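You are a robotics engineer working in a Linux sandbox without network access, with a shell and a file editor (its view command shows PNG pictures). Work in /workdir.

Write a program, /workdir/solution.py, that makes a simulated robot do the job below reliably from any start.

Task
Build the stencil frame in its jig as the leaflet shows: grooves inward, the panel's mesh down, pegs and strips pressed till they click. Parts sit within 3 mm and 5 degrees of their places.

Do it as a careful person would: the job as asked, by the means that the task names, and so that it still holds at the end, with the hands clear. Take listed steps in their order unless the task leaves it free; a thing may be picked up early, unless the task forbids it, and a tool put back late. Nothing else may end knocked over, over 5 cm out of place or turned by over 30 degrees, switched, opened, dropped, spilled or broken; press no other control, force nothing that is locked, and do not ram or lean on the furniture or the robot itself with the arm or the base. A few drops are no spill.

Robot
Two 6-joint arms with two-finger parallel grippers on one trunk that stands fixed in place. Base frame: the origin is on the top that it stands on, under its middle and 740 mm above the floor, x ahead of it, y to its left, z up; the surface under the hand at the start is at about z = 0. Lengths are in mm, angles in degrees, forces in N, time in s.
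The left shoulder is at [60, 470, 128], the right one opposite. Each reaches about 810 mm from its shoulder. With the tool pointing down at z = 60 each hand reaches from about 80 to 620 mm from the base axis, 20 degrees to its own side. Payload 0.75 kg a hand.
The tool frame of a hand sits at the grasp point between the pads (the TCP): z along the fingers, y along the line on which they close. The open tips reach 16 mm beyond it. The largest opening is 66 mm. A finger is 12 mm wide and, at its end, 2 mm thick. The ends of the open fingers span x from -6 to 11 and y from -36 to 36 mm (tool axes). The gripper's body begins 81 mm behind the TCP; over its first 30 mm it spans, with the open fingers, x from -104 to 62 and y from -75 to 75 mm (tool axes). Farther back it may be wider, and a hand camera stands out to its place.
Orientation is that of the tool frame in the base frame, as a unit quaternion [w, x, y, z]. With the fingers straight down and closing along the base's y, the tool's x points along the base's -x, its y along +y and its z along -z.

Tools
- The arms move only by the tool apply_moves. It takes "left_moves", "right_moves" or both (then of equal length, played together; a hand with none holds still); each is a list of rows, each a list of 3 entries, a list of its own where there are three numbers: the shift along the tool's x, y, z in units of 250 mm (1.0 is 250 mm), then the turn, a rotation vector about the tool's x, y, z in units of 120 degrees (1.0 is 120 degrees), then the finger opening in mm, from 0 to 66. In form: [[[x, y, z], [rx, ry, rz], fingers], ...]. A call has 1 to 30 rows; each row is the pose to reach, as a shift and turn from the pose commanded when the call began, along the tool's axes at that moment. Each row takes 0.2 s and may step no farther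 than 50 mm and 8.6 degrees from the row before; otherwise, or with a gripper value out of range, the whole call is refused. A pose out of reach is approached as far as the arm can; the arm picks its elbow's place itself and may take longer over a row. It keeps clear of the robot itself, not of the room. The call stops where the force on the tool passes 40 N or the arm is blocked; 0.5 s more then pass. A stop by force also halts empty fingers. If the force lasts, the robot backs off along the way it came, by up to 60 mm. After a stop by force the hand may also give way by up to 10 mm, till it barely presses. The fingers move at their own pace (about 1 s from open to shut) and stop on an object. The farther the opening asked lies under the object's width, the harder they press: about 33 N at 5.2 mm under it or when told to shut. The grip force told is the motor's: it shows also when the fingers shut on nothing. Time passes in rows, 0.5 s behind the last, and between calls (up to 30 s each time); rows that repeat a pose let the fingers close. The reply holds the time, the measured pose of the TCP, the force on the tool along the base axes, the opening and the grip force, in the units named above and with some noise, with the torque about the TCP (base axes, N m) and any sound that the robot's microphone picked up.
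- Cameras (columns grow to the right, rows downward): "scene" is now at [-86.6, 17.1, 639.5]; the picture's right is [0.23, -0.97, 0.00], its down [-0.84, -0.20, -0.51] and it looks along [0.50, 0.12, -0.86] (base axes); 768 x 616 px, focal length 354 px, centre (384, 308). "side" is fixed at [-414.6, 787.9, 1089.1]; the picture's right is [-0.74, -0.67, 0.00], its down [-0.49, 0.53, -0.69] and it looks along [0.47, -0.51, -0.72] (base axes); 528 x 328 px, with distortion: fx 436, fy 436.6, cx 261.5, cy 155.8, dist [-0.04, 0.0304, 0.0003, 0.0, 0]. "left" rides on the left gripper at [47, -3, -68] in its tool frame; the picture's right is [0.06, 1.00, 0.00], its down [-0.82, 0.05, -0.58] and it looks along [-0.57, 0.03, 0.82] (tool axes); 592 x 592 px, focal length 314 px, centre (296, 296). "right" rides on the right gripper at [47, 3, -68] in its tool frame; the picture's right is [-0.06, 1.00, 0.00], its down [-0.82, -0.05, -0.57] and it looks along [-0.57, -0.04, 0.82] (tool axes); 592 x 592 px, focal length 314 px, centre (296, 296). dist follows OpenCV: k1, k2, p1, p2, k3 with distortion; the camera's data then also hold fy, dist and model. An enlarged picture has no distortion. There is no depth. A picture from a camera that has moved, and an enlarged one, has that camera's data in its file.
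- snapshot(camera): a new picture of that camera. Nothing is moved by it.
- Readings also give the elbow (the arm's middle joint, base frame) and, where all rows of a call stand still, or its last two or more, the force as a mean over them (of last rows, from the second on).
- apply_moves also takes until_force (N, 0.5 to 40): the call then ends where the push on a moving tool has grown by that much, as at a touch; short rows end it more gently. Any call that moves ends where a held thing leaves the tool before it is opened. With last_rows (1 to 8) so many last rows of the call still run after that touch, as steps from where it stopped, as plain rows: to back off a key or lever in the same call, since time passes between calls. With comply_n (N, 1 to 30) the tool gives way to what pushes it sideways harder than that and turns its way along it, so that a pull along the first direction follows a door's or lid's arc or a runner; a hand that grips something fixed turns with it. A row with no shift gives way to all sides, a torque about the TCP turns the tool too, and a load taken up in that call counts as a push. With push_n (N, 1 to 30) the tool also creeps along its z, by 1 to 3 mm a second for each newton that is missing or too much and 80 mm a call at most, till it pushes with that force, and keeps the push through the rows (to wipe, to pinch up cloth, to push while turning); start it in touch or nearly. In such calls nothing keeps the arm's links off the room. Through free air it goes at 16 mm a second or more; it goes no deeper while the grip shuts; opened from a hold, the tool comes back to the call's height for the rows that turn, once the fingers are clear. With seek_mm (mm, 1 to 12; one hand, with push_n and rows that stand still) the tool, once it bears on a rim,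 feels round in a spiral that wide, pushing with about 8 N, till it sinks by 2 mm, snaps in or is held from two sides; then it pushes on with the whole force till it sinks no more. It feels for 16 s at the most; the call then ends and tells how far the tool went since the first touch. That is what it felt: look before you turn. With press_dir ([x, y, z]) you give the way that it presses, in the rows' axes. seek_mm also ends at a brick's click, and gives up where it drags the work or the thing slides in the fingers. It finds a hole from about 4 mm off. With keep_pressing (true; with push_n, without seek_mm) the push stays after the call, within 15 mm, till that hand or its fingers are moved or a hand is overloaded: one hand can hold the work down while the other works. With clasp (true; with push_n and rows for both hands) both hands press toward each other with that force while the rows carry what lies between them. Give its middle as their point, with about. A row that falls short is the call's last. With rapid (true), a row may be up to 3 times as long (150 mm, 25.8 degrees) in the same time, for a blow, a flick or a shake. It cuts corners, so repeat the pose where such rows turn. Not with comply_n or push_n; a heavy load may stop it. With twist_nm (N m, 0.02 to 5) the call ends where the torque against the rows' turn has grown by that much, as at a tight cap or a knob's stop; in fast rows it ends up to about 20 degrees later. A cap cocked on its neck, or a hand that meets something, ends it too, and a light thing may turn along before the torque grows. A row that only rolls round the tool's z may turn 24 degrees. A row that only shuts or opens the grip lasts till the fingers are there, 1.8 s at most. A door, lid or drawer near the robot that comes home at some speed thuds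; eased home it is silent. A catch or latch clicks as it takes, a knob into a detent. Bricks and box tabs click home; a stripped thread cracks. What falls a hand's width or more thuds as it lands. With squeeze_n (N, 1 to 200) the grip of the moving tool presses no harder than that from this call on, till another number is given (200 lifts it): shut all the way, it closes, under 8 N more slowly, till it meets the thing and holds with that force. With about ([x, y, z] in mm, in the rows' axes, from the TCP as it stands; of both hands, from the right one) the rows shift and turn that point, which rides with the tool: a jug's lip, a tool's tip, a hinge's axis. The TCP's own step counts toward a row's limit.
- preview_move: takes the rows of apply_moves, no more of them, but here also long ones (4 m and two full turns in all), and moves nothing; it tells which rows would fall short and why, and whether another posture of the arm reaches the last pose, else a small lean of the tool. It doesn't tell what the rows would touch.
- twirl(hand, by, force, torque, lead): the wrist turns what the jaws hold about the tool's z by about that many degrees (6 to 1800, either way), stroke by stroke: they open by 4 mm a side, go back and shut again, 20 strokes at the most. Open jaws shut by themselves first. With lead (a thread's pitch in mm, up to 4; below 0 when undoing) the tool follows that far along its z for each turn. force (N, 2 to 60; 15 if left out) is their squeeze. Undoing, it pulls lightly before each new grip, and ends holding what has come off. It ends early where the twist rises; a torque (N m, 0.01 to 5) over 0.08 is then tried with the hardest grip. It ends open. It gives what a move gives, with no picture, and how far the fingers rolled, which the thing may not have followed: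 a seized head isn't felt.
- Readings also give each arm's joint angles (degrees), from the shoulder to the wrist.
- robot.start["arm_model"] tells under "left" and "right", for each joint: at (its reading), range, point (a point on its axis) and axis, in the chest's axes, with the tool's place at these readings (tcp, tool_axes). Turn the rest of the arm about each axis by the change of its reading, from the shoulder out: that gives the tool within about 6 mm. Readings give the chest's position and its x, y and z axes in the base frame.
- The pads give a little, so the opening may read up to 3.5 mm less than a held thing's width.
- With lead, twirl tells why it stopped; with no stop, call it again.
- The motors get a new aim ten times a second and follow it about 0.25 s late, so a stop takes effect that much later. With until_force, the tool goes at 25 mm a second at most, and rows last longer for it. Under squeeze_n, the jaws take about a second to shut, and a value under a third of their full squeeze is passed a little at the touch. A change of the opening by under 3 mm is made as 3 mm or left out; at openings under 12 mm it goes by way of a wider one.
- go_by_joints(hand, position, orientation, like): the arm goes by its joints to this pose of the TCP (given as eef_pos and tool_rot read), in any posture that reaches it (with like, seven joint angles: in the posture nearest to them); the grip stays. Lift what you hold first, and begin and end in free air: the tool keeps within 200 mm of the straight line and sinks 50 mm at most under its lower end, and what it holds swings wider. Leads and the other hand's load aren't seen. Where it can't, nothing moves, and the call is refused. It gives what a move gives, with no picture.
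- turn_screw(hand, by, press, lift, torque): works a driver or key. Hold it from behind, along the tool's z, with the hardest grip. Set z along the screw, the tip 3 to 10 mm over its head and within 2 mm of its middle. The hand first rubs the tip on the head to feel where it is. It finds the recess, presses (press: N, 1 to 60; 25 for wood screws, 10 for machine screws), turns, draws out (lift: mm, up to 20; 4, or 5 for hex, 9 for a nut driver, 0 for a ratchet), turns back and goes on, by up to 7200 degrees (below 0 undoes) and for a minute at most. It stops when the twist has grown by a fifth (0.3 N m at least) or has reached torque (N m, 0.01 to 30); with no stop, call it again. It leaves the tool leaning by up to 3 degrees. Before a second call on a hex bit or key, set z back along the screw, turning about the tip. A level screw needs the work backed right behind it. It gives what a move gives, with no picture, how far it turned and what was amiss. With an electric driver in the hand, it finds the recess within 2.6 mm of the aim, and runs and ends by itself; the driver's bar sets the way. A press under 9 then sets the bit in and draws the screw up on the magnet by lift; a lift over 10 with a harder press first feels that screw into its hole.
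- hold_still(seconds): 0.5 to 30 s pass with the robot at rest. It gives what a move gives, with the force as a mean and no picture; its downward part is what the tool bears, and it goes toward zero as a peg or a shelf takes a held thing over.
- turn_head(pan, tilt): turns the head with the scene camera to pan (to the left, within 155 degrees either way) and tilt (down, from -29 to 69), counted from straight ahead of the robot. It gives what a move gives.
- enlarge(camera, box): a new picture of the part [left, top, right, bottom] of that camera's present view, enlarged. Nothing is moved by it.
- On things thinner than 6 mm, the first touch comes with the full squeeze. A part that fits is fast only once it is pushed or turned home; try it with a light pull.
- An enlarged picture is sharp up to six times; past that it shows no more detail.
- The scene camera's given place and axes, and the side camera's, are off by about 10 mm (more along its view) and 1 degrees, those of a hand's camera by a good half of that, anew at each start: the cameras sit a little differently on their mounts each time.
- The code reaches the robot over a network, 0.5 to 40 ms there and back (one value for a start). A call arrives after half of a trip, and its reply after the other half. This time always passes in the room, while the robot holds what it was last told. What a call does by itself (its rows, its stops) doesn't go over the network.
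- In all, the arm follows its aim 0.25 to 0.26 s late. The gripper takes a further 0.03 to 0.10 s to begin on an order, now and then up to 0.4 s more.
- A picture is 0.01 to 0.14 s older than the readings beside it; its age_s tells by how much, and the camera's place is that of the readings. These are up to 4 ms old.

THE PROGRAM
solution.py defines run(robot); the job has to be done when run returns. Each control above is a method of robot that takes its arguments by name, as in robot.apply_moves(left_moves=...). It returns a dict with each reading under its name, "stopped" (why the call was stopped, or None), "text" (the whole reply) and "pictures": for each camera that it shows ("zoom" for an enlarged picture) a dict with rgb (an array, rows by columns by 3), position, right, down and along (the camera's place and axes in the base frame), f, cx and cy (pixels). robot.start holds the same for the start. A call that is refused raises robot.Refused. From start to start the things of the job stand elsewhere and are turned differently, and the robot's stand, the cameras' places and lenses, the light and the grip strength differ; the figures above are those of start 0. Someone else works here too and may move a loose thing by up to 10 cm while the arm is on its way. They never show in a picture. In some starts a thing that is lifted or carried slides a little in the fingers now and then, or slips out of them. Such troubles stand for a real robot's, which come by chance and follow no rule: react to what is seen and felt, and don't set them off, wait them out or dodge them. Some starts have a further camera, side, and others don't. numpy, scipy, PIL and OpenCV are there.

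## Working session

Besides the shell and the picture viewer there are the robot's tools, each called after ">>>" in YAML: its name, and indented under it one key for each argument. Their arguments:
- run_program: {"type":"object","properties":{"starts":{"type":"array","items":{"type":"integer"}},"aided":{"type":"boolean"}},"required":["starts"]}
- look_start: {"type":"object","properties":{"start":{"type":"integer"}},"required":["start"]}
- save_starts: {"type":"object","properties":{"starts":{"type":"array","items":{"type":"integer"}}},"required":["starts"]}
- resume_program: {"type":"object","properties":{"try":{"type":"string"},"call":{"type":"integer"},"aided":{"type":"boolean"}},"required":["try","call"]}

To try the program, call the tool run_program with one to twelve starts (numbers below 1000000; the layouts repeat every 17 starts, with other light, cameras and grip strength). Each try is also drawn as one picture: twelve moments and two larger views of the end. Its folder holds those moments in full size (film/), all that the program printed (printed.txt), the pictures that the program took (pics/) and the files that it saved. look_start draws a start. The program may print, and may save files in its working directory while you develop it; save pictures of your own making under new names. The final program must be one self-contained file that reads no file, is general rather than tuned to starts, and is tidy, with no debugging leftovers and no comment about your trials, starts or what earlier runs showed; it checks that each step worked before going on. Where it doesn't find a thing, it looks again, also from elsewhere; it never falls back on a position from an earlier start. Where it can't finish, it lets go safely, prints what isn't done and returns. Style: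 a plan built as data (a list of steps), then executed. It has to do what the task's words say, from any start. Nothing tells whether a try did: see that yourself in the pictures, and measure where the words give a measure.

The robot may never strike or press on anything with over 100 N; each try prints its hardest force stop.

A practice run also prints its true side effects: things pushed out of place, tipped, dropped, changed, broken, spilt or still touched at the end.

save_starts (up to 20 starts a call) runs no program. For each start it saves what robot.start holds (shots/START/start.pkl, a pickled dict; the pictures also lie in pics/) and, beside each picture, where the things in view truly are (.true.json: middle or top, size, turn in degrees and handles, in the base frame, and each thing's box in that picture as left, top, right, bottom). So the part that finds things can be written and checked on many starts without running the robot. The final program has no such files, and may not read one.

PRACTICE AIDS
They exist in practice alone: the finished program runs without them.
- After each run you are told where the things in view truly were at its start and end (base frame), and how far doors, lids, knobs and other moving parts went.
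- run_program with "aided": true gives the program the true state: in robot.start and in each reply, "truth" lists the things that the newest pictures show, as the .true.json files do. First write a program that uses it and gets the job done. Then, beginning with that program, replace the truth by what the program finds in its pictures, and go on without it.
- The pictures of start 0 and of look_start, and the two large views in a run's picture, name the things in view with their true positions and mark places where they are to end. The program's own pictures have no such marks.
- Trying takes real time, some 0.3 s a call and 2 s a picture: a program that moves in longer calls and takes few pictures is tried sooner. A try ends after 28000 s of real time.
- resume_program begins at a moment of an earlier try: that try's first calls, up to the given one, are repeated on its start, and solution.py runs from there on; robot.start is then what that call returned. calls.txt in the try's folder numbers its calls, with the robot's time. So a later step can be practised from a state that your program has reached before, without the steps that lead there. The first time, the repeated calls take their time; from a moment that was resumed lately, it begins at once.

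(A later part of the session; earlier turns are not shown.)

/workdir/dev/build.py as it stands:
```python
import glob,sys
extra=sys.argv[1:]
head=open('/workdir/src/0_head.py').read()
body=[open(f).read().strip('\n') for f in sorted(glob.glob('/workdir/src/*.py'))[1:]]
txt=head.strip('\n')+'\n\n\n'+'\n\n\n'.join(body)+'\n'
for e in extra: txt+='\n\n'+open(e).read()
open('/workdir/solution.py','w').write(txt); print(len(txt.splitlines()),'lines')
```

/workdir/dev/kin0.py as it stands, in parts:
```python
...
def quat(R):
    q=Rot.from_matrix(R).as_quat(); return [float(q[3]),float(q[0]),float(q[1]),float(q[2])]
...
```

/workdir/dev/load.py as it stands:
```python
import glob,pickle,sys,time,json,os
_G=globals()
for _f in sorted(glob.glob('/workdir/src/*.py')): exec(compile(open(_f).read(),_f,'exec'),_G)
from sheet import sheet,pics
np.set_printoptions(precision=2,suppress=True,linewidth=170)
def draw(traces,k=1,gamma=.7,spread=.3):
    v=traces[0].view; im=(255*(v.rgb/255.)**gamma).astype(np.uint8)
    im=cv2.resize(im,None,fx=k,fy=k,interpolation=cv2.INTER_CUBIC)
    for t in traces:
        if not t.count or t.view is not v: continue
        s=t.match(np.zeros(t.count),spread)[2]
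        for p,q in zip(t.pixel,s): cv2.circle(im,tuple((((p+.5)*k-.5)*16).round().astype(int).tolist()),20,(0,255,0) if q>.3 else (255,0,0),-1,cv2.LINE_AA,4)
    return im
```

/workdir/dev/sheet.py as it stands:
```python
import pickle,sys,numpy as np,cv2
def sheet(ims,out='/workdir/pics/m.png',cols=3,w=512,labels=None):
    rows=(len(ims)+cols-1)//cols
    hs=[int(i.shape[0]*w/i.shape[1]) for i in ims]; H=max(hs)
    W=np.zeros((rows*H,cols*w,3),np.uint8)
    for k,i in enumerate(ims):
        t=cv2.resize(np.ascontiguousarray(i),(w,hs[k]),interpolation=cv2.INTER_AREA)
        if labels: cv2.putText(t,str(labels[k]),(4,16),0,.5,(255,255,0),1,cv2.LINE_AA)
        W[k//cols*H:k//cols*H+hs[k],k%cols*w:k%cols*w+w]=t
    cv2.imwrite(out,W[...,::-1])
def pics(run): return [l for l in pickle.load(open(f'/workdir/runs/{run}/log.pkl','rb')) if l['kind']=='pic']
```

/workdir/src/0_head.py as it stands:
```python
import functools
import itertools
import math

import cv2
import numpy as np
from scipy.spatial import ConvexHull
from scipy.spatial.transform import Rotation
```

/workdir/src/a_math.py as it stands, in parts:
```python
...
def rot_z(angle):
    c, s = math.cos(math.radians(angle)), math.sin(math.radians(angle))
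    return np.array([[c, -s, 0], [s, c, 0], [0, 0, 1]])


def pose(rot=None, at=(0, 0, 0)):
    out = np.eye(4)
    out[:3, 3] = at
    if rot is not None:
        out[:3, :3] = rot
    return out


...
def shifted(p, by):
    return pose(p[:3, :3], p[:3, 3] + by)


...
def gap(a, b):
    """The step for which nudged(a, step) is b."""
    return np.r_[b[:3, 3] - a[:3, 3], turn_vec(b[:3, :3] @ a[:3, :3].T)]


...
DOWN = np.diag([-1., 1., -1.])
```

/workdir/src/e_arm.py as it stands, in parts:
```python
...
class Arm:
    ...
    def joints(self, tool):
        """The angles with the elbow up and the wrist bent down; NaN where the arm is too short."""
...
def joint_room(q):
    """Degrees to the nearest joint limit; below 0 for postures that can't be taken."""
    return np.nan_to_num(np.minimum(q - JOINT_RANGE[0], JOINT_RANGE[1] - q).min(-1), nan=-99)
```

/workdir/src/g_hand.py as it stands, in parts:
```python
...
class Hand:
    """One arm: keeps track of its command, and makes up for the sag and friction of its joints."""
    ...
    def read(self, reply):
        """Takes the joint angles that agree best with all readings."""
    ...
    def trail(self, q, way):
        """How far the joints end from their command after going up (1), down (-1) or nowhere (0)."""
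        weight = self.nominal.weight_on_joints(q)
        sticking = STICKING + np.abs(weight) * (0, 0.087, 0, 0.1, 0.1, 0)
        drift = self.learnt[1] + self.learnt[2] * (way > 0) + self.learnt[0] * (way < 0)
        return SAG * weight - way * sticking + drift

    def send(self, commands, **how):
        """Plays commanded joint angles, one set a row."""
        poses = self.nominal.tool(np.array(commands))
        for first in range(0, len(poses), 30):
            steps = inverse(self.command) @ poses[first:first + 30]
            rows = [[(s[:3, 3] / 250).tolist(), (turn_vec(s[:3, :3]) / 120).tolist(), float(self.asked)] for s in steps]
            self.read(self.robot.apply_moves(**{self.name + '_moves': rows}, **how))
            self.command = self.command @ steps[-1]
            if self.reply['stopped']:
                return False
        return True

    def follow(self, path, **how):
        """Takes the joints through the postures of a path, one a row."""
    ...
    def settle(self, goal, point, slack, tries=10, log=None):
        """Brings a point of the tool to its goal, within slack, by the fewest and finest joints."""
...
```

>>> run_program:
  starts: [12,13,14,15,16]

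```text
start 12: the program ran to its end; ended at 5 s after 12 calls; force stops 0; side effects: none; picture: runs/010_start12/film.png
truly, at the start (base frame, mm): long frame bar middle [229.0, 452.0, 19.0], turned 100.0 degrees; short frame bar middle [448.0, -215.0, 19.0], turned -90.0 degrees; long frame bar middle [299.0, 380.0, 19.0], turned -90.0 degrees; short frame bar middle [510.0, -215.0, 19.0], turned -90.0 degrees; stencil panel middle [409.0, 460.0, 19.0], turned -89.0 degrees; corner peg middle [184.0, -104.0, 15.0], turned -175.0 degrees; corner peg middle [554.0, -225.0, 9.0], turned 110.0 degrees; corner peg middle [170.0, -348.0, 8.0], turned -9.0 degrees; corner peg middle [346.0, -215.0, 18.0], turned -6.0 degrees; locking strip middle [295.0, -155.0, 21.0], turned -90.0 degrees; locking strip middle [223.0, -390.0, 8.0], turned -47.0 degrees; locking strip middle [365.0, -118.0, 18.0], turned 91.0 degrees; locking strip middle [165.0, -250.0, 9.0], turned -165.0 degrees; locking strip middle [313.0, -380.0, 8.0], turned 12.0 degrees; locking strip middle [578.0, -172.0, 9.0], turned -177.0 degrees; frame jig middle [370.0, 80.0, 21.0], turned -90.0 degrees
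truly, at the end (base frame, mm): long frame bar middle [229.0, 452.0, 19.0], turned 100.0 degrees; short frame bar middle [448.0, -215.0, 19.0], turned -90.0 degrees; long frame bar middle [299.0, 380.0, 19.0], turned -90.0 degrees; short frame bar middle [510.0, -215.0, 19.0], turned -90.0 degrees; stencil panel middle [409.0, 460.0, 19.0], turned -89.0 degrees; corner peg middle [184.0, -104.0, 15.0], turned -175.0 degrees; corner peg middle [554.0, -225.0, 9.0], turned 110.0 degrees; corner peg middle [170.0, -348.0, 8.0], turned -9.0 degrees; corner peg middle [346.0, -215.0, 18.0], turned -6.0 degrees; locking strip middle [295.0, -155.0, 21.0], turned -90.0 degrees; locking strip middle [223.0, -390.0, 8.0], turned -47.0 degrees; locking strip middle [365.0, -118.0, 18.0], turned 91.0 degrees; locking strip middle [165.0, -250.0, 9.0], turned -165.0 degrees; locking strip middle [313.0, -380.0, 8.0], turned 12.0 degrees; locking strip middle [578.0, -172.0, 9.0], turned -177.0 degrees

start 13: the program crashed; ended at 79 s after 67 calls; force stops 0; side effects: none; picture: runs/010_start13/film.png
truly, at the start (base frame, mm): long frame bar middle [235.0, 480.0, 19.0], turned -90.0 degrees; short frame bar middle [448.0, -115.0, 19.0], turned -90.0 degrees; long frame bar middle [299.0, 480.0, 19.0], turned -90.0 degrees; short frame bar middle [510.0, -115.0, 19.0], turned -90.0 degrees; stencil panel middle [539.0, 493.0, 19.0], turned 168.0 degrees; corner peg middle [150.0, -11.0, 9.0], turned 45.0 degrees; corner peg middle [188.0, -97.0, 9.0], turned -176.0 degrees; corner peg middle [394.0, -282.0, 8.0], turned -125.0 degrees; corner peg middle [570.0, -133.0, 15.0], turned -20.0 degrees; locking strip middle [295.0, -55.0, 21.0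], turned -90.0 degrees; locking strip middle [138.0, -156.0, 9.0], turned 44.0 degrees; locking strip middle [194.0, -174.0, 8.0], turned 96.0 degrees; locking strip middle [157.0, -250.0, 9.0], turned -177.0 degrees; locking strip middle [321.0, -286.0, 8.0], turned 151.0 degrees; locking strip middle [389.0, -175.0, 21.0], turned -90.0 degrees; frame jig middle [370.0, 180.0, 21.0], turned -90.0 degrees
truly, at the end (base frame, mm): long frame bar middle [235.0, 480.0, 19.0], turned -90.0 degrees; short frame bar middle [448.0, -115.0, 19.0], turned -90.0 degrees; long frame bar middle [299.0, 480.0, 19.0], turned -90.0 degrees; short frame bar middle [510.0, -115.0, 19.0], turned -90.0 degrees; stencil panel middle [539.0, 493.0, 19.0], turned 168.0 degrees; corner peg middle [150.0, -11.0, 9.0], turned 45.0 degrees; corner peg middle [188.0, -97.0, 9.0], turned -176.0 degrees; corner peg middle [394.0, -282.0, 8.0], turned -125.0 degrees; corner peg middle [570.0, -133.0, 15.0], turned -20.0 degrees; locking strip middle [295.0, -55.0, 21.0], turned -90.0 degrees; locking strip middle [138.0, -156.0, 9.0], turned 44.0 degrees; locking strip middle [194.0, -174.0, 8.0], turned 96.0 degrees; locking strip middle [157.0, -250.0, 9.0], turned -177.0 degrees; locking strip middle [321.0, -286.0, 8.0], turned 151.0 degrees; locking strip middle [389.0, -175.0, 21.0], turned -90.0 degrees; frame leaflet middle [642.0, 180.0, 133.0], turned -90.0 degrees
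Traceback (most recent call last):
  File "solution.py", line 650, in run
    h.follow([h.q+(qa-h.q)*(i+1)/n for i in range(n)]); log=[]
    ~~~~~~~~^^^^^^^^^^^^^^^^^^^^^^^^^^^^^^^^^^^^^^^^^^
  File "solution.py", line 600, in follow
    done = self.send(path - self.trail(path, ways), **how)
  File "solution.py", line 589, in send
    self.read(self.robot.apply_moves(**{self.name + '_moves': rows}, **how))
              ~~~~~~~~~~~~~~~~~~~~~~^^^^^^^^^^^^^^^^^^^^^^^^^^^^^^^^^^^^^^^
Refused: 8.514976362943491 is not a number from -6 to 6

start 14: the program ran to its end; ended at 4 s after 12 calls; force stops 0; side effects: none; picture: runs/010_start14/film.png
truly, at the start (base frame, mm): long frame bar middle [117.0, 273.0, 10.0], turned 73.0 degrees; short frame bar middle [455.0, -294.0, 19.0], turned -93.0 degrees; long frame bar middle [299.0, 280.0, 19.0], turned -90.0 degrees; short frame bar middle [577.0, -346.0, 15.0], turned 52.0 degrees; stencil panel middle [460.0, 367.0, 19.0], turned 111.0 degrees; corner peg middle [169.0, -246.0, 9.0], turned -115.0 degrees; corner peg middle [388.0, -463.0, 12.0], turned -179.0 degrees; corner peg middle [192.0, -437.0, 15.0], turned -33.0 degrees; corner peg middle [277.0, -431.0, 18.0], turned 119.0 degrees; locking strip middle [264.0, -231.0, 18.0], turned -83.0 degrees; locking strip middle [142.0, -337.0, 9.0], turned 71.0 degrees; locking strip middle [288.0, -323.0, 17.0], turned -148.0 degrees; locking strip middle [255.0, -491.0, 9.0], turned 109.0 degrees; locking strip middle [389.0, -255.0, 21.0], turned -90.0 degrees; locking strip middle [389.0, -375.0, 21.0], turned -90.0 degrees
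truly, at the end (base frame, mm): long frame bar middle [117.0, 273.0, 10.0], turned 73.0 degrees; short frame bar middle [455.0, -294.0, 19.0], turned -93.0 degrees; long frame bar middle [299.0, 280.0, 19.0], turned -90.0 degrees; short frame bar middle [577.0, -346.0, 15.0], turned 52.0 degrees; stencil panel middle [460.0, 367.0, 19.0], turned 111.0 degrees; corner peg middle [169.0, -246.0, 9.0], turned -115.0 degrees; corner peg middle [388.0, -463.0, 12.0], turned -179.0 degrees; corner peg middle [192.0, -437.0, 15.0], turned -33.0 degrees; corner peg middle [277.0, -431.0, 18.0], turned 119.0 degrees; locking strip middle [264.0, -231.0, 18.0], turned -83.0 degrees; locking strip middle [142.0, -337.0, 9.0], turned 71.0 degrees; locking strip middle [288.0, -323.0, 17.0], turned -148.0 degrees; locking strip middle [255.0, -491.0, 9.0], turned 109.0 degrees; locking strip middle [389.0, -255.0, 21.0], turned -90.0 degrees; locking strip middle [389.0, -375.0, 21.0], turned -90.0 degrees

start 15: the program ran to its end; ended at 5 s after 12 calls; force stops 0; side effects: none; picture: runs/010_start15/film.png
truly, at the start (base frame, mm): long frame bar middle [174.0, 241.0, 16.0], turned -71.0 degrees; short frame bar middle [448.0, -415.0, 19.0], turned -90.0 degrees; long frame bar middle [299.0, 180.0, 19.0], turned -90.0 degrees; short frame bar middle [510.0, -415.0, 19.0], turned -90.0 degrees; stencil panel middle [487.0, 229.0, 19.0], turned 47.0 degrees; corner peg middle [142.0, -291.0, 9.0], turned 134.0 degrees; corner peg middle [551.0, -399.0, 9.0], turned 4.0 degrees; corner peg middle [374.0, -415.0, 18.0], turned -86.0 degrees; corner peg middle [267.0, -523.0, 18.0], turned -178.0 degrees; locking strip middle [295.0, -355.0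, 21.0], turned -90.0 degrees; locking strip middle [373.0, -558.0, 18.0], turned -155.0 degrees; locking strip middle [576.0, -459.0, 9.0], turned -2.0 degrees; locking strip middle [249.0, -595.0, 8.0], turned -78.0 degrees; locking strip middle [376.0, -320.0, 20.0], turned 62.0 degrees; locking strip middle [369.0, -475.0, 17.0], turned 87.0 degrees; frame jig middle [370.0, -120.0, 21.0], turned -90.0 degrees
truly, at the end (base frame, mm): long frame bar middle [174.0, 241.0, 16.0], turned -71.0 degrees; short frame bar middle [448.0, -415.0, 19.0], turned -90.0 degrees; long frame bar middle [299.0, 180.0, 19.0], turned -90.0 degrees; short frame bar middle [510.0, -415.0, 19.0], turned -90.0 degrees; stencil panel middle [487.0, 229.0, 19.0], turned 47.0 degrees; corner peg middle [142.0, -291.0, 9.0], turned 134.0 degrees; corner peg middle [551.0, -399.0, 9.0], turned 4.0 degrees; corner peg middle [374.0, -415.0, 18.0], turned -86.0 degrees; corner peg middle [267.0, -523.0, 18.0], turned -178.0 degrees; locking strip middle [295.0, -355.0, 21.0], turned -90.0 degrees; locking strip middle [373.0, -558.0, 18.0], turned -155.0 degrees; locking strip middle [576.0, -459.0, 9.0], turned -2.0 degrees; locking strip middle [249.0, -595.0, 8.0], turned -78.0 degrees; locking strip middle [376.0, -320.0, 20.0], turned 62.0 degrees; locking strip middle [369.0, -475.0, 17.0], turned 87.0 degrees

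start 16: the program ran to its end; ended at 4 s after 12 calls; force stops 0; side effects: none; picture: runs/010_start16/film.png
truly, at the start (base frame, mm): long frame bar middle [141.0, 209.0, 16.0], turned -24.0 degrees; short frame bar middle [448.0, -415.0, 19.0], turned -90.0 degrees; long frame bar middle [299.0, 180.0, 19.0], turned -90.0 degrees; short frame bar middle [516.0, -462.0, 19.0], turned -86.0 degrees; stencil panel middle [468.0, 251.0, 19.0], turned 30.0 degrees; corner peg middle [211.0, -296.0, 18.0], turned -13.0 degrees; corner peg middle [368.0, -472.0, 18.0], turned 175.0 degrees; corner peg middle [187.0, -338.0, 9.0], turned -84.0 degrees; corner peg middle [277.0, -454.0, 18.0], turned 175.0 degrees; locking strip middle [295.0, -355.0, 21.0], turned -90.0 degrees; locking strip middle [308.0, -520.0, 17.0], turned -3.0 degrees; locking strip middle [307.0, -591.0, 8.0], turned 36.0 degrees; locking strip middle [426.0, -558.0, 18.0], turned 152.0 degrees; locking strip middle [357.0, -413.0, 21.0], turned -151.0 degrees; locking strip middle [594.0, -398.0, 9.0], turned 81.0 degrees; frame parts board middle [370.0, -120.0, 12.0], turned -90.0 degrees
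truly, at the end (base frame, mm): long frame bar middle [141.0, 209.0, 16.0], turned -24.0 degrees; short frame bar middle [448.0, -415.0, 19.0], turned -90.0 degrees; long frame bar middle [299.0, 180.0, 19.0], turned -90.0 degrees; short frame bar middle [516.0, -462.0, 19.0], turned -86.0 degrees; stencil panel middle [468.0, 251.0, 19.0], turned 30.0 degrees; corner peg middle [211.0, -296.0, 18.0], turned -13.0 degrees; corner peg middle [368.0, -472.0, 18.0], turned 175.0 degrees; corner peg middle [187.0, -338.0, 9.0], turned -84.0 degrees; corner peg middle [277.0, -454.0, 18.0], turned 175.0 degrees; locking strip middle [295.0, -355.0, 21.0], turned -90.0 degrees; locking strip middle [308.0, -520.0, 17.0], turned -3.0 degrees; locking strip middle [307.0, -591.0, 8.0], turned 36.0 degrees; locking strip middle [426.0, -558.0, 18.0], turned 152.0 degrees; locking strip middle [357.0, -413.0, 21.0], turned -151.0 degrees; locking strip middle [594.0, -398.0, 9.0], turned 81.0 degrees
```

```bash
cd /workdir && grep -ho '{"name": "frame leaflet[^}]*}' shots/*/pics/*.true.json | sort | uniq | head -3
cat > exp/servo.py <<'EOF'
import sys,pickle; sys.path.insert(0,'/workdir/dev'); import kin0
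def goj(h,M):
    q=h.nominal.joints(M)
    h.read(h.robot.go_by_joints(hand=h.name,position=M[:3,3].tolist(),orientation=kin0.quat(M[:3,:3]),like=np.insert(q*h.signs,2,0).tolist())); h.command=M.copy()
def run(robot):
    H={n:Hand(robot,n) for n in('left','right')}; rng=np.random.default_rng(0); out=dict(pics=[],servo=[])
    for h in H.values():
        goj(h,pose(rot_z(15*h.side)@DOWN,[311,537*h.side,300]))
    try:
      h=H['right']
      while len(out['servo'])<25:
        M=pose(rot_z(rng.uniform(-60,150))@DOWN,[rng.uniform(280,450),rng.uniform(-250,-20),100])
        qa=h.arm.joints(shifted(M,[0,0,40]))
        if joint_room(qa)<2: continue
        n=int(abs(qa-h.q).max()/3)+2
        h.follow([h.q+(qa-h.q)*(i+1)/n for i in range(n)]); log=[]
        h.follow([h.arm.joints(shifted(M,[0,0,z])) for z in (30,20,10,4,0)])
        h.settle(M,(0,0,25),[.4,.4,1.5,1,1,.4],tries=8,log=log); T0=h.tool
        h.follow([h.arm.joints(shifted(T0,[0,0,-z])) for z in (2,4,6)]); log2=gap(h.tool,shifted(T0,[0,0,-6]))
        out['servo'].append((log,log2,h.learnt.copy()))
    finally: pickle.dump(out,open('log.pkl','wb'))
EOF
python3 dev/build.py exp/servo.py
```

```text
651 lines
```

>>> run_program:
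  starts: [0]

```text
start 0: the program crashed; ended at 92 s after 57 calls; force stops 0; side effects: none; picture: runs/011_start0/film.png
truly, at the start (base frame, mm): long frame bar middle [233.0, 467.0, 19.0], turned 97.0 degrees; short frame bar middle [448.0, -215.0, 19.0], turned -90.0 degrees; long frame bar middle [299.0, 380.0, 19.0], turned -90.0 degrees; short frame bar middle [510.0, -215.0, 19.0], turned -90.0 degrees; stencil panel middle [501.0, 436.0, 19.0], turned -39.0 degrees; corner peg middle [153.0, -102.0, 9.0], turned 139.0 degrees; corner peg middle [142.0, -178.0, 9.0], turned -147.0 degrees; corner peg middle [243.0, -349.0, 18.0], turned 122.0 degrees; corner peg middle [295.0, -289.0, 25.0], turned -106.0 degrees; locking strip middle [295.0, -155.0, 21.0], turned -90.0 degrees; locking strip middle [348.0, -357.0, 18.0], turned 144.0 degrees; locking strip middle [342.0, -155.0, 21.0], turned -90.0 degrees; locking strip middle [593.0, -218.0, 9.0], turned -170.0 degrees; locking strip middle [166.0, -326.0, 9.0], turned 2.0 degrees; locking strip middle [389.0, -275.0, 21.0], turned -90.0 degrees; frame jig middle [370.0, 80.0, 21.0], turned -90.0 degrees
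truly, at the end (base frame, mm): long frame bar middle [233.0, 467.0, 19.0], turned 97.0 degrees; short frame bar middle [448.0, -215.0, 19.0], turned -90.0 degrees; long frame bar middle [299.0, 380.0, 19.0], turned -90.0 degrees; short frame bar middle [510.0, -215.0, 19.0], turned -90.0 degrees; stencil panel middle [501.0, 436.0, 19.0], turned -39.0 degrees; corner peg middle [153.0, -102.0, 9.0], turned 139.0 degrees; corner peg middle [142.0, -178.0, 9.0], turned -147.0 degrees; corner peg middle [243.0, -349.0, 18.0], turned 122.0 degrees; corner peg middle [295.0, -289.0, 25.0], turned -106.0 degrees; locking strip middle [295.0, -155.0, 21.0], turned -90.0 degrees; locking strip middle [348.0, -357.0, 18.0], turned 144.0 degrees; locking strip middle [342.0, -155.0, 21.0], turned -90.0 degrees; locking strip middle [593.0, -218.0, 9.0], turned -170.0 degrees; locking strip middle [166.0, -326.0, 9.0], turned 2.0 degrees; locking strip middle [389.0, -275.0, 21.0], turned -90.0 degrees; frame parts board middle [370.0, 80.0, 12.0], turned -90.0 degrees
Traceback (most recent call last):
  File "solution.py", line 647, in run
    h.follow([h.arm.joints(shifted(M,[0,0,z])) for z in (30,20,10,4,0)])
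    ~~~~~~~~^^^^^^^^^^^^^^^^^^^^^^^^^^^^^^^^^^^^^^^^^^^^^^^^^^^^^^^^^^^^
  File "solution.py", line 600, in follow
    done = self.send(path - self.trail(path, ways), **how)
  File "solution.py", line 589, in send
    self.read(self.robot.apply_moves(**{self.name + '_moves': rows}, **how))
              ~~~~~~~~~~~~~~~~~~~~~~^^^^^^^^^^^^^^^^^^^^^^^^^^^^^^^^^^^^^^^
Refused: row 1 steps farther than a row can; nothing moved
```

```bash
cd /workdir/dev && tail -5 ../runs/011_start0/calls.txt | cut -c1-400; python3 - <<'EOF'
from load import *
o=pickle.load(open('../runs/011_start0/log.pkl','rb'))
for log,d,l in o['servo']:
    print('---',log[0]['q'],'descent',d)
    for e in log: print(e['miss'],'step',e.get('step'),'play',e['q']-e['cmd'])
EOF
```

```text
52 86.4 s apply_moves
53 87.2 s apply_moves
54 87.9 s apply_moves
55 89.0 s apply_moves
56 92.0 s apply_moves
--- [ 40.96   3.72 110.67  -0.12  65.76 -32.99] descent [-0.2  -0.1   0.09  0.13 -0.16  0.  ]
[ 0.11 -0.7   0.09  0.17 -0.04 -0.24] step [ 0.    0.    0.   -0.16  0.    0.31] play [ 0.17  0.12 -0.31 -0.12  0.47 -0.03]
[-0.24 -0.21  0.22  0.32  0.01  0.2 ] step [ 0.   0.   0.   0.   0.  -0.2] play [-0.01  1.02  0.35  0.22  0.04 -0.09]
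[ 0.16  0.22  0.4   0.4  -0.08 -0.05] step None play [-0.    0.97  0.42 -0.01  0.08  0.36]
--- [ 50.16  46.82  41.18  -0.03  91.79 106.83] descent [ 0.17  0.06  1.2   0.01 -0.01 -0.04]
[-0.69 -0.1  -0.6  -0.14  0.16  0.14] step [ 0.    0.    0.    0.    0.   -0.14] play [-0.03  3.02 -0.19 -0.03  0.31  0.1 ]
[-0.91 -0.34 -0.4  -0.2   0.21  0.02] step [0.   0.   0.   0.   0.22 0.  ] play [-0.    1.78  0.43  0.   -0.1   0.39]
[-0.48  0.17 -0.4  -0.1   0.08  0.05] step [ 0.    0.    0.    0.    0.   -0.05] play [-0.01  1.75  0.44  0.03 -0.34  0.02]
[-0.04 -0.21 -0.51 -0.14  0.02 -0.28] step None play [0.03 1.78 0.37 0.07 0.04 0.14]
--- [ 45.02  28.15  74.15  -0.1   77.66 -22.51] descent [ 0.22  0.31  1.28  0.13 -0.14  0.01]
[-0.69  0.59 -0.81  0.04  0.1  -0.16] step [0.   0.   0.   0.24 0.   0.  ] play [-0.06  0.22 -0.01 -0.1   0.18 -0.2 ]
[-0.81  0.41 -0.5  -0.04  0.07 -0.13] step [0.   0.   0.   0.22 0.   0.  ] play [-0.03  1.51  0.42 -0.28 -0.08 -0.02]
[ 0.15 -0.49 -0.23 -0.26 -0.12 -0.04] step [0.   0.   0.   0.   0.   0.04] play [ 0.02  1.47  0.48 -0.15 -0.09  0.04]
[ 0.15 -0.49 -0.23 -0.26 -0.12 -0.04] step [0.   0.   0.   0.   0.   0.04] play [ 0.    1.49  0.4  -0.    0.   -0.32]
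[ 0.15 -0.49 -0.23 -0.27 -0.12  0.18] step [ 0.    0.    0.    0.    0.   -0.18] play [-0.    1.49  0.4   0.    0.   -0.13]
[ 0.16 -0.48 -0.19 -0.25 -0.15 -0.23] step [0.   0.   0.   0.   0.   0.23] play [-0.    1.51  0.37  0.    0.04  0.08]
[ 0.16 -0.48 -0.19 -0.24 -0.14 -0.17] step [0.   0.   0.   0.   0.   0.17] play [ 0.01  1.49  0.4  -0.01  0.   -0.35]
[ 0.16 -0.48 -0.19 -0.24 -0.14 -0.17] step [0.   0.   0.   0.   0.   0.17] play [ 0.    1.49  0.4  -0.    0.   -0.46]
[ 0.16 -0.48 -0.19 -0.24 -0.14 -0.17] step None play [ 0.    1.49  0.4  -0.    0.   -0.56]
--- [  31.64   15.53   94.19   -0.04   70.28 -104.87] descent [ 0.07  0.21 -0.9   0.15 -0.1   0.01]
[ 0.99  0.37 -0.11  0.03  0.01 -0.16] step [ 0.    0.    0.    0.   -0.26  0.  ] play [ 0.05 -0.03  0.11 -0.04  0.09 -0.1 ]
[ 0.43  0.16  0.09 -0.02  0.15 -0.16] step [0.   0.   0.   0.   0.   0.16] play [ 0.    1.26  0.4  -0.03  0.21  0.  ]
[0.44 0.03 0.12 0.02 0.16 0.16] step [ 0.    0.    0.    0.    0.   -0.16] play [ 0.03  1.26  0.36 -0.04  0.02 -0.29]
[ 0.45  0.04  0.09  0.01  0.17 -0.12] step [0.   0.   0.   0.   0.   0.12] play [-0.    1.22  0.4   0.01 -0.02  0.14]
[0.44 0.03 0.12 0.02 0.16 0.16] step [ 0.    0.    0.    0.    0.   -0.16] play [ 0.    1.25  0.37 -0.01  0.02 -0.21]
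[ 0.44  0.03  0.12  0.03  0.16 -0.17] step [0.   0.   0.   0.   0.   0.17] play [ 0.    1.24  0.39 -0.01  0.    0.03]
[0.43 0.04 0.12 0.01 0.15 0.1 ] step [ 0.   0.   0.   0.   0.  -0.1] play [-0.01  1.24  0.39  0.02  0.   -0.19]
[0.44 0.03 0.12 0.02 0.16 0.16] step [ 0.    0.    0.    0.    0.   -0.16] play [ 0.01  1.24  0.39 -0.01  0.    0.26]
[ 0.42  0.01  0.11 -0.01  0.16 -0.22] step None play [-0.01  1.23  0.4   0.03 -0.02 -0.04]
--- [ 59.9   20.64  86.24  -0.01  73.01 -60.32] descent [ 0.4   0.91  3.49  0.06  0.03 -0.02]
[ 0.48 -0.63 -0.91 -0.1   0.07 -0.17] step [ 0.    0.15  0.   -0.19  0.    0.22] play [ 0.1   0.16 -0.17 -0.01  0.37 -0.06]
[-0.3  -0.13  0.01  0.13  0.22 -0.22] step [0.   0.   0.   0.   0.   0.22] play [ 0.01  0.19  0.37  0.04  0.01 -0.33]
[0.49 0.79 0.11 0.39 0.04 0.06] step [ 0.    0.    0.    0.   -0.24  0.  ] play [ 0.01  1.36  0.39  0.04  0.3  -0.19]
[0.06 0.11 0.3  0.21 0.12 0.08] step None play [-0.01  1.36  0.4   0.02  0.38 -0.01]
--- [43.12 31.8  67.78  0.08 80.58 66.41] descent [ 1.01  0.59  3.91 -0.17  0.19 -0.02]
[-0.78 -0.13 -1.9   0.05 -0.18  0.19] step [ 0.    0.27  0.    0.    0.   -0.19] play [-0.08  0.44 -0.53  0.07  0.72  0.11]
[-0.68 -0.12 -1.11  0.11 -0.24  0.18] step [ 0.    0.18  0.    0.    0.   -0.18] play [ 0.01  0.15  0.48 -0.02 -0.08  0.29]
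[-0.66  0.09  1.12  0.3  -0.43  0.19] step [ 0.    0.    0.    0.    0.   -0.19] play [ 0.    0.31  0.48 -0.05 -0.1   0.45]
[-0.68  0.09  1.21  0.31 -0.41 -0.2 ] step [0.  0.  0.  0.  0.  0.2] play [ 0.04  1.52  0.68 -0.1  -0.3   0.29]
[-0.66  0.09  1.21  0.3  -0.43 -0.13] step [0.   0.   0.   0.   0.   0.13] play [ 0.05  1.48  0.9  -0.13 -0.52 -0.04]
[-0.57  0.19  1.21  0.31 -0.45  0.02] step [ 0.    0.    0.    0.    0.   -0.02] play [ 0.11  1.37  1.44 -0.28 -1.07  0.45]
[-0.46 -0.1   0.79  0.34 -0.5  -0.  ] step [0. 0. 0. 0. 0. 0.] play [ 0.27  1.23  2.33 -0.58 -2.06  1.92]
[-0.46 -0.09  0.79  0.33 -0.5   0.32] step [ 0.    0.    0.    0.    0.   -0.32] play [ 0.5   0.68  4.85 -1.19 -4.81  3.56]
[-0.45 -0.1   0.79  0.35 -0.49  0.06] step None play [  1.14  -0.7   10.42  -2.48 -11.11   8.24]
```

```bash
cd /workdir && python3 - <<'EOF'
s=open('src/g_hand.py').read()
s=s.replace("self.command = self.command @ steps[-1]","self.command = poses[first:first + 30][-1]")
open('src/g_hand.py','w').write(s)
s=open('exp/servo.py').read()
s=s.replace("[.4,.4,1.5,1,1,.4]","[.45,.45,1.8,1.2,1.2,.6]")
open('exp/servo.py','w').write(s)
EOF
python3 dev/build.py exp/servo.py
```

```text
651 lines
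```

>>> run_program:
  starts: [0]

```text
start 0: the program ran to its end; ended at 308 s after 212 calls; force stops 0; side effects: none; picture: runs/012_start0/film.png
truly, at the start (base frame, mm): long frame bar middle [233.0, 467.0, 19.0], turned 97.0 degrees; short frame bar middle [448.0, -215.0, 19.0], turned -90.0 degrees; long frame bar middle [299.0, 380.0, 19.0], turned -90.0 degrees; short frame bar middle [510.0, -215.0, 19.0], turned -90.0 degrees; stencil panel middle [501.0, 436.0, 19.0], turned -39.0 degrees; corner peg middle [153.0, -102.0, 9.0], turned 139.0 degrees; corner peg middle [142.0, -178.0, 9.0], turned -147.0 degrees; corner peg middle [243.0, -349.0, 18.0], turned 122.0 degrees; corner peg middle [295.0, -289.0, 25.0], turned -106.0 degrees; locking strip middle [295.0, -155.0, 21.0], turned -90.0 degrees; locking strip middle [348.0, -357.0, 18.0], turned 144.0 degrees; locking strip middle [342.0, -155.0, 21.0], turned -90.0 degrees; locking strip middle [593.0, -218.0, 9.0], turned -170.0 degrees; locking strip middle [166.0, -326.0, 9.0], turned 2.0 degrees; locking strip middle [389.0, -275.0, 21.0], turned -90.0 degrees; frame jig middle [370.0, 80.0, 21.0], turned -90.0 degrees
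truly, at the end (base frame, mm): long frame bar middle [233.0, 467.0, 19.0], turned 97.0 degrees; short frame bar middle [448.0, -215.0, 19.0], turned -90.0 degrees; long frame bar middle [299.0, 380.0, 19.0], turned -90.0 degrees; short frame bar middle [510.0, -215.0, 19.0], turned -90.0 degrees; stencil panel middle [501.0, 436.0, 19.0], turned -39.0 degrees; corner peg middle [153.0, -102.0, 9.0], turned 139.0 degrees; corner peg middle [142.0, -178.0, 9.0], turned -147.0 degrees; corner peg middle [243.0, -349.0, 18.0], turned 122.0 degrees; corner peg middle [295.0, -289.0, 25.0], turned -106.0 degrees; locking strip middle [295.0, -155.0, 21.0], turned -90.0 degrees; locking strip middle [348.0, -357.0, 18.0], turned 144.0 degrees; locking strip middle [342.0, -155.0, 21.0], turned -90.0 degrees; locking strip middle [593.0, -218.0, 9.0], turned -170.0 degrees; locking strip middle [166.0, -326.0, 9.0], turned 2.0 degrees; locking strip middle [389.0, -275.0, 21.0], turned -90.0 degrees; frame parts board middle [370.0, 80.0, 12.0], turned -90.0 degrees
```

```bash
cd /workdir/dev
python3 - <<'EOF'
from load import *
o=pickle.load(open('../runs/012_start0/log.pkl','rb'))
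for log,d,l in o['servo']:
    print(np.round(log[0]['q'][:3]).astype(int),len(log)-1,'first',log[0]['miss'][:3],'last',log[-1]['miss'],'desc',d[[0,1,2,5]],'L',l[[0,2],1],l[[0,2],2])
EOF
```

```text
[ 41   4 111] 2 first [ 0.03 -0.76  0.51] last [ 0.28 -0.3   0.62  0.13 -0.02  0.01] desc [ 0.12 -0.19  0.24  0.03] L [0.  0.2] [ 0.   -0.07]
[50 47 41] 8 first [-0.49 -0.39 -1.09] last [ 0.56  0.53 -3.61 -0.47  0.27 -0.02] desc [ 0.38  0.98  2.52 -0.  ] L [-0.3  -0.09] [0.17 0.03]
[45 29 73] 1 first [-1.29 -0.25 -1.29] last [-0.07  0.   -1.11  0.32 -0.5  -0.13] desc [ 0.5   0.67 -0.2  -0.05] L [-0.36 -0.02] [0.17 0.08]
[32 16 94] 2 first [0.34 0.32 0.21] last [ 0.27  0.3   0.4  -0.07  0.08 -0.2 ] desc [ 0.21  0.23  0.19 -0.04] L [-0.11 -0.07] [0.17 0.15]
[60 21 86] 0 first [-0.22 -0.17 -1.12] last [-0.22 -0.17 -1.12 -0.21  0.07  0.02] desc [-0.48 -0.38 -0.47  0.01] L [-0.11 -0.05] [-0.18  0.12]
[43 32 68] 8 first [-0.96  1.24 -0.49] last [-0.35 -0.45 -0.88 -0.45 -0.24  0.18] desc [0.01 0.8  0.08 0.  ] L [-0.11 -0.13] [-0.15  0.17]
[ 38   7 107] 8 first [0.78 1.57 1.39] last [-0.18 -0.42  1.01 -0.37 -0.14 -0.3 ] desc [0.2  0.38 0.28 0.02] L [-0.05  0.14] [-0.15 -0.05]
[48 30 71] 8 first [ 0.29  1.3  -0.49] last [-0.1  -0.88  0.52 -0.75  0.44  0.03] desc [ 0.02 -0.08  0.08  0.  ] L [-0.05 -0.25] [-0.34  0.43]
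[58 39 56] 8 first [-0.4  -0.89 -0.52] last [-0.29 -0.78 -1.01  0.13 -0.21 -0.08] desc [0.21 0.6  1.3  0.01] L [-0.05 -0.16] [-0.69  0.24]
[48 31 70] 4 first [-0.09  1.81  1.79] last [-0.14 -0.1  -0.   -0.29 -0.02 -0.02] desc [ 0.2   0.96  1.4  -0.03] L [-0.02 -0.  ] [-0.69  0.08]
[ 41   9 104] 8 first [-0.09  0.72  0.4 ] last [ 0.42  0.98 -0.6   0.06 -0.45  0.05] desc [-0.72  0.72  0.51 -0.08] L [0.04 0.12] [-0.69 -0.04]
[43 16 93] 8 first [-0.86 -0.09  0.37] last [-0.34  1.27 -0.9   0.26  0.12 -0.14] desc [ 0.67  1.16 -0.41  0.04] L [ 0.04 -0.09] [-0.31  0.16]
[43 18 91] 0 first [-0.13  0.32 -0.08] last [-0.13  0.32 -0.08 -0.05 -0.07  0.04] desc [-0.51 -0.22  0.88  0.01] L [-0.   -0.02] [-0.3   0.13]
[48 15 95] 8 first [-0.49  0.61 -0.61] last [ 0.23  0.47 -1.11  0.13 -0.18 -0.09] desc [-0.03  0.45  0.3   0.01] L [-0.05  0.02] [-0.21  0.04]
[55 20 87] 2 first [ 0.29 -0.89 -0.41] last [-0.09  0.36  0.61  0.28  0.01  0.01] desc [ 0.29  0.4  -0.3  -0.01] L [-0.05 -0.13] [-0.25  0.23]
[48 41 52] 2 first [-0.75 -0.01 -0.91] last [-0.08 -0.03 -0.3   0.05 -0.19 -0.23] desc [-0.3  -0.11 -1.98  0.01] L [-0.05 -0.1 ] [-0.23  0.05]
[32 19 90] 8 first [-0.42  1.14  1.5 ] last [-0.1  -0.23  3.29 -0.52 -0.61  0.17] desc [ 0.56  0.67 -1.18  0.02] L [-0.06 -0.1 ] [-0.23  0.26]
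[53 13 98] 4 first [ 0.18  0.78 -0.21] last [-0.19 -0.29  0.88 -0.02 -0.13 -0.  ] desc [-0.02  0.27 -1.08  0.  ] L [0.06 0.03] [-0.23  0.03]
[ 42   3 111] 2 first [-1.44 -0.26  0.01] last [-0.35  0.1   0.3   0.09 -0.18 -0.29] desc [-0.09  0.49 -0.8  -0.04] L [-0.1  -0.02] [-0.23  0.19]
[ 44   3 111] 8 first [ 0.09 -0.6  -0.09] last [-0.3  -0.77  0.1   0.15  0.11 -0.01] desc [ 0.49  0.77 -0.17  0.01] L [ 0.04 -0.01] [-0.13  0.15]
[54 23 82] 1 first [ 0.57 -0.27  2.19] last [-0.3   0.08  0.51 -0.13  0.13 -0.14] desc [-0.55 -0.24  1.08 -0.01] L [0.04 0.06] [0.13 0.14]
[39 28 74] 8 first [-0.45  0.47 -1.  ] last [-0.05 -0.98 -0.3  -0.34 -0.21  0.05] desc [0.04 0.04 2.79 0.14] L [ 0.04 -0.23] [0.02 0.25]
[53 41 52] 5 first [0.48 0.68 1.49] last [-0.09  0.21 -0.61 -0.54  0.53 -0.1 ] desc [-0.48 -0.89 -2.98  0.02] L [-0.15 -0.34] [0.05 0.41]
[41 33 66] 8 first [0.55 1.02 1.39] last [-0.08 -0.47  1.59  0.11 -0.31  0.08] desc [-0.52  0.28  1.01 -0.  ] L [ 0.01 -0.13] [0.05 0.16]
[54 45 44] 8 first [ 0.88 -0.52 -1.31] last [-0.38  0.2   1.19  0.32  0.28  0.  ] desc [ 0.29  0.59  3.64 -0.  ] L [ 0.1  -0.31] [0.4 0.3]
```

```bash
cd /workdir/dev && python3 - <<'EOF'
from load import *
o=pickle.load(open('../runs/012_start0/log.pkl','rb'))
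for k in (5,6,7,8,11):
    log=o['servo'][k][0]; print('--',k)
    for a,b in zip(log,log[1:]):
        print('miss',a['miss'][:3],'want',a['step'],'got',b['q']-a['q'],'play',b['q']-b['cmd'])
EOF
```

```text
-- 5
miss [-0.96  1.24 -0.49] want [0.  0.  0.  0.4 0.  0. ] got [ 0.01  0.01  0.11  0.51 -0.08 -0.09] play [ 0.01  1.55  0.51 -0.18 -0.08 -0.09]
miss [ 0.6  -0.1   0.11] want [0.   0.   0.   0.   0.   0.05] got [ 0.    0.01 -0.02 -0.02  0.15  0.22] play [ 0.    1.56  0.38 -0.02  0.15 -0.33]
miss [0.95 0.26 0.1 ] want [ 0.    0.    0.    0.   -0.22  0.  ] got [0. 0. 0. 0. 0. 0.] play [ 0.    1.55  0.4  -0.    0.57  0.  ]
miss [0.95 0.26 0.1 ] want [ 0.    0.    0.    0.   -0.22  0.  ] got [-0.03 -0.01 -0.19  0.04 -0.47 -0.01] play [-0.03  1.54  0.21  0.04  0.24 -0.01]
miss [-1.15 -1.56 -0.99] want [0.   0.   0.   0.   0.48 0.  ] got [ 0.01 -0.    0.02 -0.05  0.68  0.01] play [ 0.01  1.55  0.42 -0.05  0.11  0.01]
miss [ 0.84  0.35 -0.9 ] want [ 0.    0.    0.    0.   -0.22  0.  ] got [0. 0. 0. 0. 0. 0.] play [ 0.    1.55  0.4  -0.    0.55  0.  ]
miss [ 0.84  0.35 -0.9 ] want [ 0.    0.    0.    0.   -0.22  0.  ] got [ 0.01  0.02 -0.06 -0.01 -0.68  0.  ] play [ 0.01  1.57  0.34 -0.02 -0.    0.  ]
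miss [-1.31 -1.67 -1.01] want [0.   0.   0.   0.   0.53 0.  ] got [-0.03 -0.02  0.06  0.02  0.32 -0.01] play [-0.03  1.53  0.46  0.01 -0.19 -0.01]
-- 6
miss [0.78 1.57 1.39] want [ 0.   -0.21  0.    0.21 -0.35  0.  ] got [ 0.01 -0.24 -0.02  0.48 -0.63 -0.09] play [ 0.01  2.12  0.36  0.06  0.1  -0.09]
miss [-0.38 -1.58 -0.29] want [ 0.    0.    0.   -0.29  0.32  0.  ] got [ 0.01 -0.07  0.03 -0.31  0.17  0.07] play [ 0.01  0.96  0.41  0.09 -0.25  0.07]
miss [-0.41 -0.27 -0.61] want [0.   0.21 0.   0.   0.   0.  ] got [ 0.02  0.44 -0.03 -0.08  0.04  0.02] play [ 0.02  0.14  0.34 -0.08  0.04  0.02]
miss [-0.2   0.08  2.08] want [ 0.  -0.2  0.   0.   0.   0. ] got [-0.05 -0.35  0.02 -0.01 -0.01 -0.02] play [-0.05  1.98  0.4  -0.01 -0.01 -0.02]
miss [-0.59  0.18 -0.1 ] want [ 0.    0.    0.    0.    0.   -0.04] got [ 0.   -0.04 -0.   -0.04 -0.   -0.03] play [ 0.    0.99  0.37 -0.05  0.    0.36]
miss [-0.72  0.26 -0.39] want [0.   0.16 0.   0.18 0.   0.  ] got [ 0.03  0.23 -0.04  0.34  0.03 -0.06] play [ 0.03  0.11  0.34  0.11  0.03 -0.06]
miss [ 0.2  -0.78  0.9 ] want [ 0.    0.    0.   -0.21  0.    0.  ] got [-0.05  0.01  0.03 -0.02 -0.05 -0.01] play [-0.05  1.05  0.4   0.29 -0.05 -0.01]
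miss [-0.06 -0.47  1.1 ] want [ 0.    0.    0.    0.    0.   -0.06] got [ 0.03  0.   -0.02 -0.09  0.02 -0.29] play [ 0.03  1.04  0.35 -0.09  0.02  0.13]
-- 7
miss [ 0.29  1.3  -0.49] want [ 0.    0.    0.    0.17 -0.29  0.  ] got [-0.01  0.05  0.02  0.29 -0.1   0.02] play [-0.01  1.57  0.42  0.17  0.23  0.02]
miss [0.88 0.41 0.  ] want [ 0.    0.    0.    0.   -0.22  0.  ] got [0. 0. 0. 0. 0. 0.] play [ 0.    1.52  0.4  -0.    0.38  0.  ]
miss [0.88 0.41 0.  ] want [ 0.    0.    0.    0.   -0.22  0.  ] got [ 0.02 -0.03  0.04 -0.01 -0.37  0.01] play [ 0.02  1.49  0.44 -0.01  0.14  0.01]
miss [ 0.13 -0.63 -0.09] want [0.   0.   0.   0.   0.   0.04] got [-0.01 -0.01  0.02 -0.01 -0.09  0.35] play [-0.01  1.51  0.42 -0.01 -0.08 -0.06]
miss [-0.09 -0.78 -0.09] want [ 0.    0.    0.    0.    0.   -0.31] got [-0.01 -0.    0.    0.01 -0.   -0.17] play [-0.01  1.52  0.4   0.01  0.    0.36]
miss [-0.1  -0.78 -0.09] want [ 0.    0.    0.    0.    0.   -0.15] got [0. 0. 0. 0. 0. 0.] play [ 0.    1.52  0.4  -0.    0.    0.45]
miss [-0.1  -0.78 -0.09] want [ 0.    0.    0.    0.    0.   -0.15] got [ 0.    0.   -0.   -0.    0.   -0.11] play [ 0.    1.52  0.4  -0.01  0.    0.42]
miss [-0.1  -0.78 -0.09] want [0.   0.13 0.   0.   0.   0.  ] got [ 0.01 -0.02  0.15  0.   -0.2   0.  ] play [ 0.01  0.01  0.55  0.   -0.2   0.  ]
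-- 8
miss [-0.4  -0.89 -0.52] want [0.   0.   0.   0.   0.24 0.  ] got [ 0.   -0.01  0.03  0.   -0.05  0.  ] play [ 0.    1.65  0.43  0.   -0.12  0.  ]
miss [-0.42 -1.02 -0.51] want [0.   0.   0.   0.   0.27 0.  ] got [-0.   -0.01  0.01 -0.    0.01 -0.  ] play [-0.    1.66  0.42 -0.   -0.26 -0.  ]
miss [-0.42 -0.93 -0.51] want [0.   0.   0.   0.   0.25 0.  ] got [-0.   -0.02 -0.19 -0.01  0.72  0.  ] play [-0.    1.65  0.21 -0.01  0.31  0.  ]
miss [ 0.59  0.75 -1.71] want [ 0.    0.17  0.    0.   -0.29  0.  ] got [-0.01  0.    0.05  0.03 -0.52  0.03] play [-0.01  0.49  0.46  0.03  0.15  0.03]
miss [-0.39 -0.79 -1.4 ] want [0.   0.25 0.   0.   0.   0.  ] got [ 0.    0.04 -0.01  0.    0.05  0.  ] play [0.   0.34 0.4  0.   0.05 0.  ]
miss [-0.27 -0.65 -1.12] want [0.  0.2 0.  0.  0.  0. ] got [-0.   -0.01  0.01 -0.    0.01 -0.  ] play [-0.    0.23  0.42 -0.    0.01 -0.  ]
miss [-0.27 -0.56 -1.12] want [0.   0.18 0.   0.   0.   0.  ] got [-0.   -0.01  0.01 -0.02 -0.09  0.  ] play [-0.    0.12  0.42 -0.02 -0.1   0.  ]
miss [-0.51 -0.8  -1.12] want [0.   0.   0.   0.   0.24 0.  ] got [0.01 0.01 0.01 0.02 0.02 0.  ] play [ 0.01  1.67  0.42  0.02 -0.09  0.  ]
-- 11
miss [-0.86 -0.09  0.37] want [ 0.    0.    0.    0.    0.   -0.04] got [ 0.02  0.04 -0.03  0.01  0.    0.  ] play [0.02 1.29 0.35 0.01 0.   0.3 ]
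miss [-0.86 -0.29  0.49] want [0.   0.   0.   0.   0.21 0.  ] got [ 0.01 -0.02 -0.    0.    0.33  0.  ] play [ 0.01  1.23  0.39  0.   -0.13  0.  ]
miss [0.13 0.51 0.31] want [ 0.   -0.13  0.    0.    0.    0.  ] got [ 0.01 -0.14 -0.   -0.04  0.09  0.01] play [ 0.01  2.42  0.39 -0.04  0.09  0.01]
miss [ 0.22  0.72 -0.71] want [ 0.    0.    0.    0.    0.   -0.01] got [ 0.   -0.02 -0.01 -0.    0.01 -0.  ] play [0.   1.23 0.38 0.   0.01 0.29]
miss [ 0.21  0.72 -0.9 ] want [ 0.    0.    0.    0.    0.   -0.01] got [0. 0. 0. 0. 0. 0.] play [ 0.    1.25  0.39  0.   -0.    0.3 ]
miss [ 0.21  0.72 -0.9 ] want [ 0.    0.    0.    0.    0.   -0.01] got [0. 0. 0. 0. 0. 0.] play [ 0.    1.25  0.39  0.   -0.    0.31]
miss [ 0.21  0.72 -0.9 ] want [ 0.    0.    0.    0.    0.   -0.01] got [0. 0. 0. 0. 0. 0.] play [ 0.    1.25  0.39  0.   -0.    0.32]
miss [ 0.21  0.72 -0.9 ] want [ 0.    0.    0.    0.    0.   -0.01] got [-0.01  0.   -0.   -0.18 -0.   -0.11] play [-0.01  1.25  0.39 -0.18 -0.    0.22]
```

```bash
cd /workdir && cat > exp/steps.py <<'EOF'
import sys,pickle; sys.path.insert(0,'/workdir/dev'); import kin0
def goj(h,M):
    q=h.nominal.joints(M)
    h.read(h.robot.go_by_joints(hand=h.name,position=M[:3,3].tolist(),orientation=kin0.quat(M[:3,:3]),like=np.insert(q*h.signs,2,0).tolist())); h.command=M.copy()
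def run(robot):
    H={n:Hand(robot,n) for n in('left','right')}; rng=np.random.default_rng(0); out=[]
    goj(H['left'],pose(rot_z(15)@DOWN,[311,537,300])); h=H['right']
    try:
      for M in (pose(rot_z(30)@DOWN,[340,-170,130]),pose(rot_z(30)@DOWN,[400,-40,130])):
        goj(h,M); q0=h.q.copy(); Z=np.zeros(6)
        for k in range(120):
            h.send([h.q-h.trail(h.q,Z)]); a=h.q.copy()
            use=np.array([[0,0,0,1,1,1],[1,1,0,0,0,0],[0,0,1,1,0,1]][k%3])
            way=np.where(abs(a-q0)>.8,-np.sign(a-q0),rng.choice([-1,1],6))*use
            d=way*rng.uniform(0,1,6)*[.9,.9,1.2,1.6,1.6,1.6]
            c=a+d-h.trail(a+d,way); h.send([c]); out.append((a,d,h.q.copy(),c))
    finally: pickle.dump(out,open('log.pkl','wb'))
EOF
python3 dev/build.py exp/steps.py
```

```text
647 lines
```

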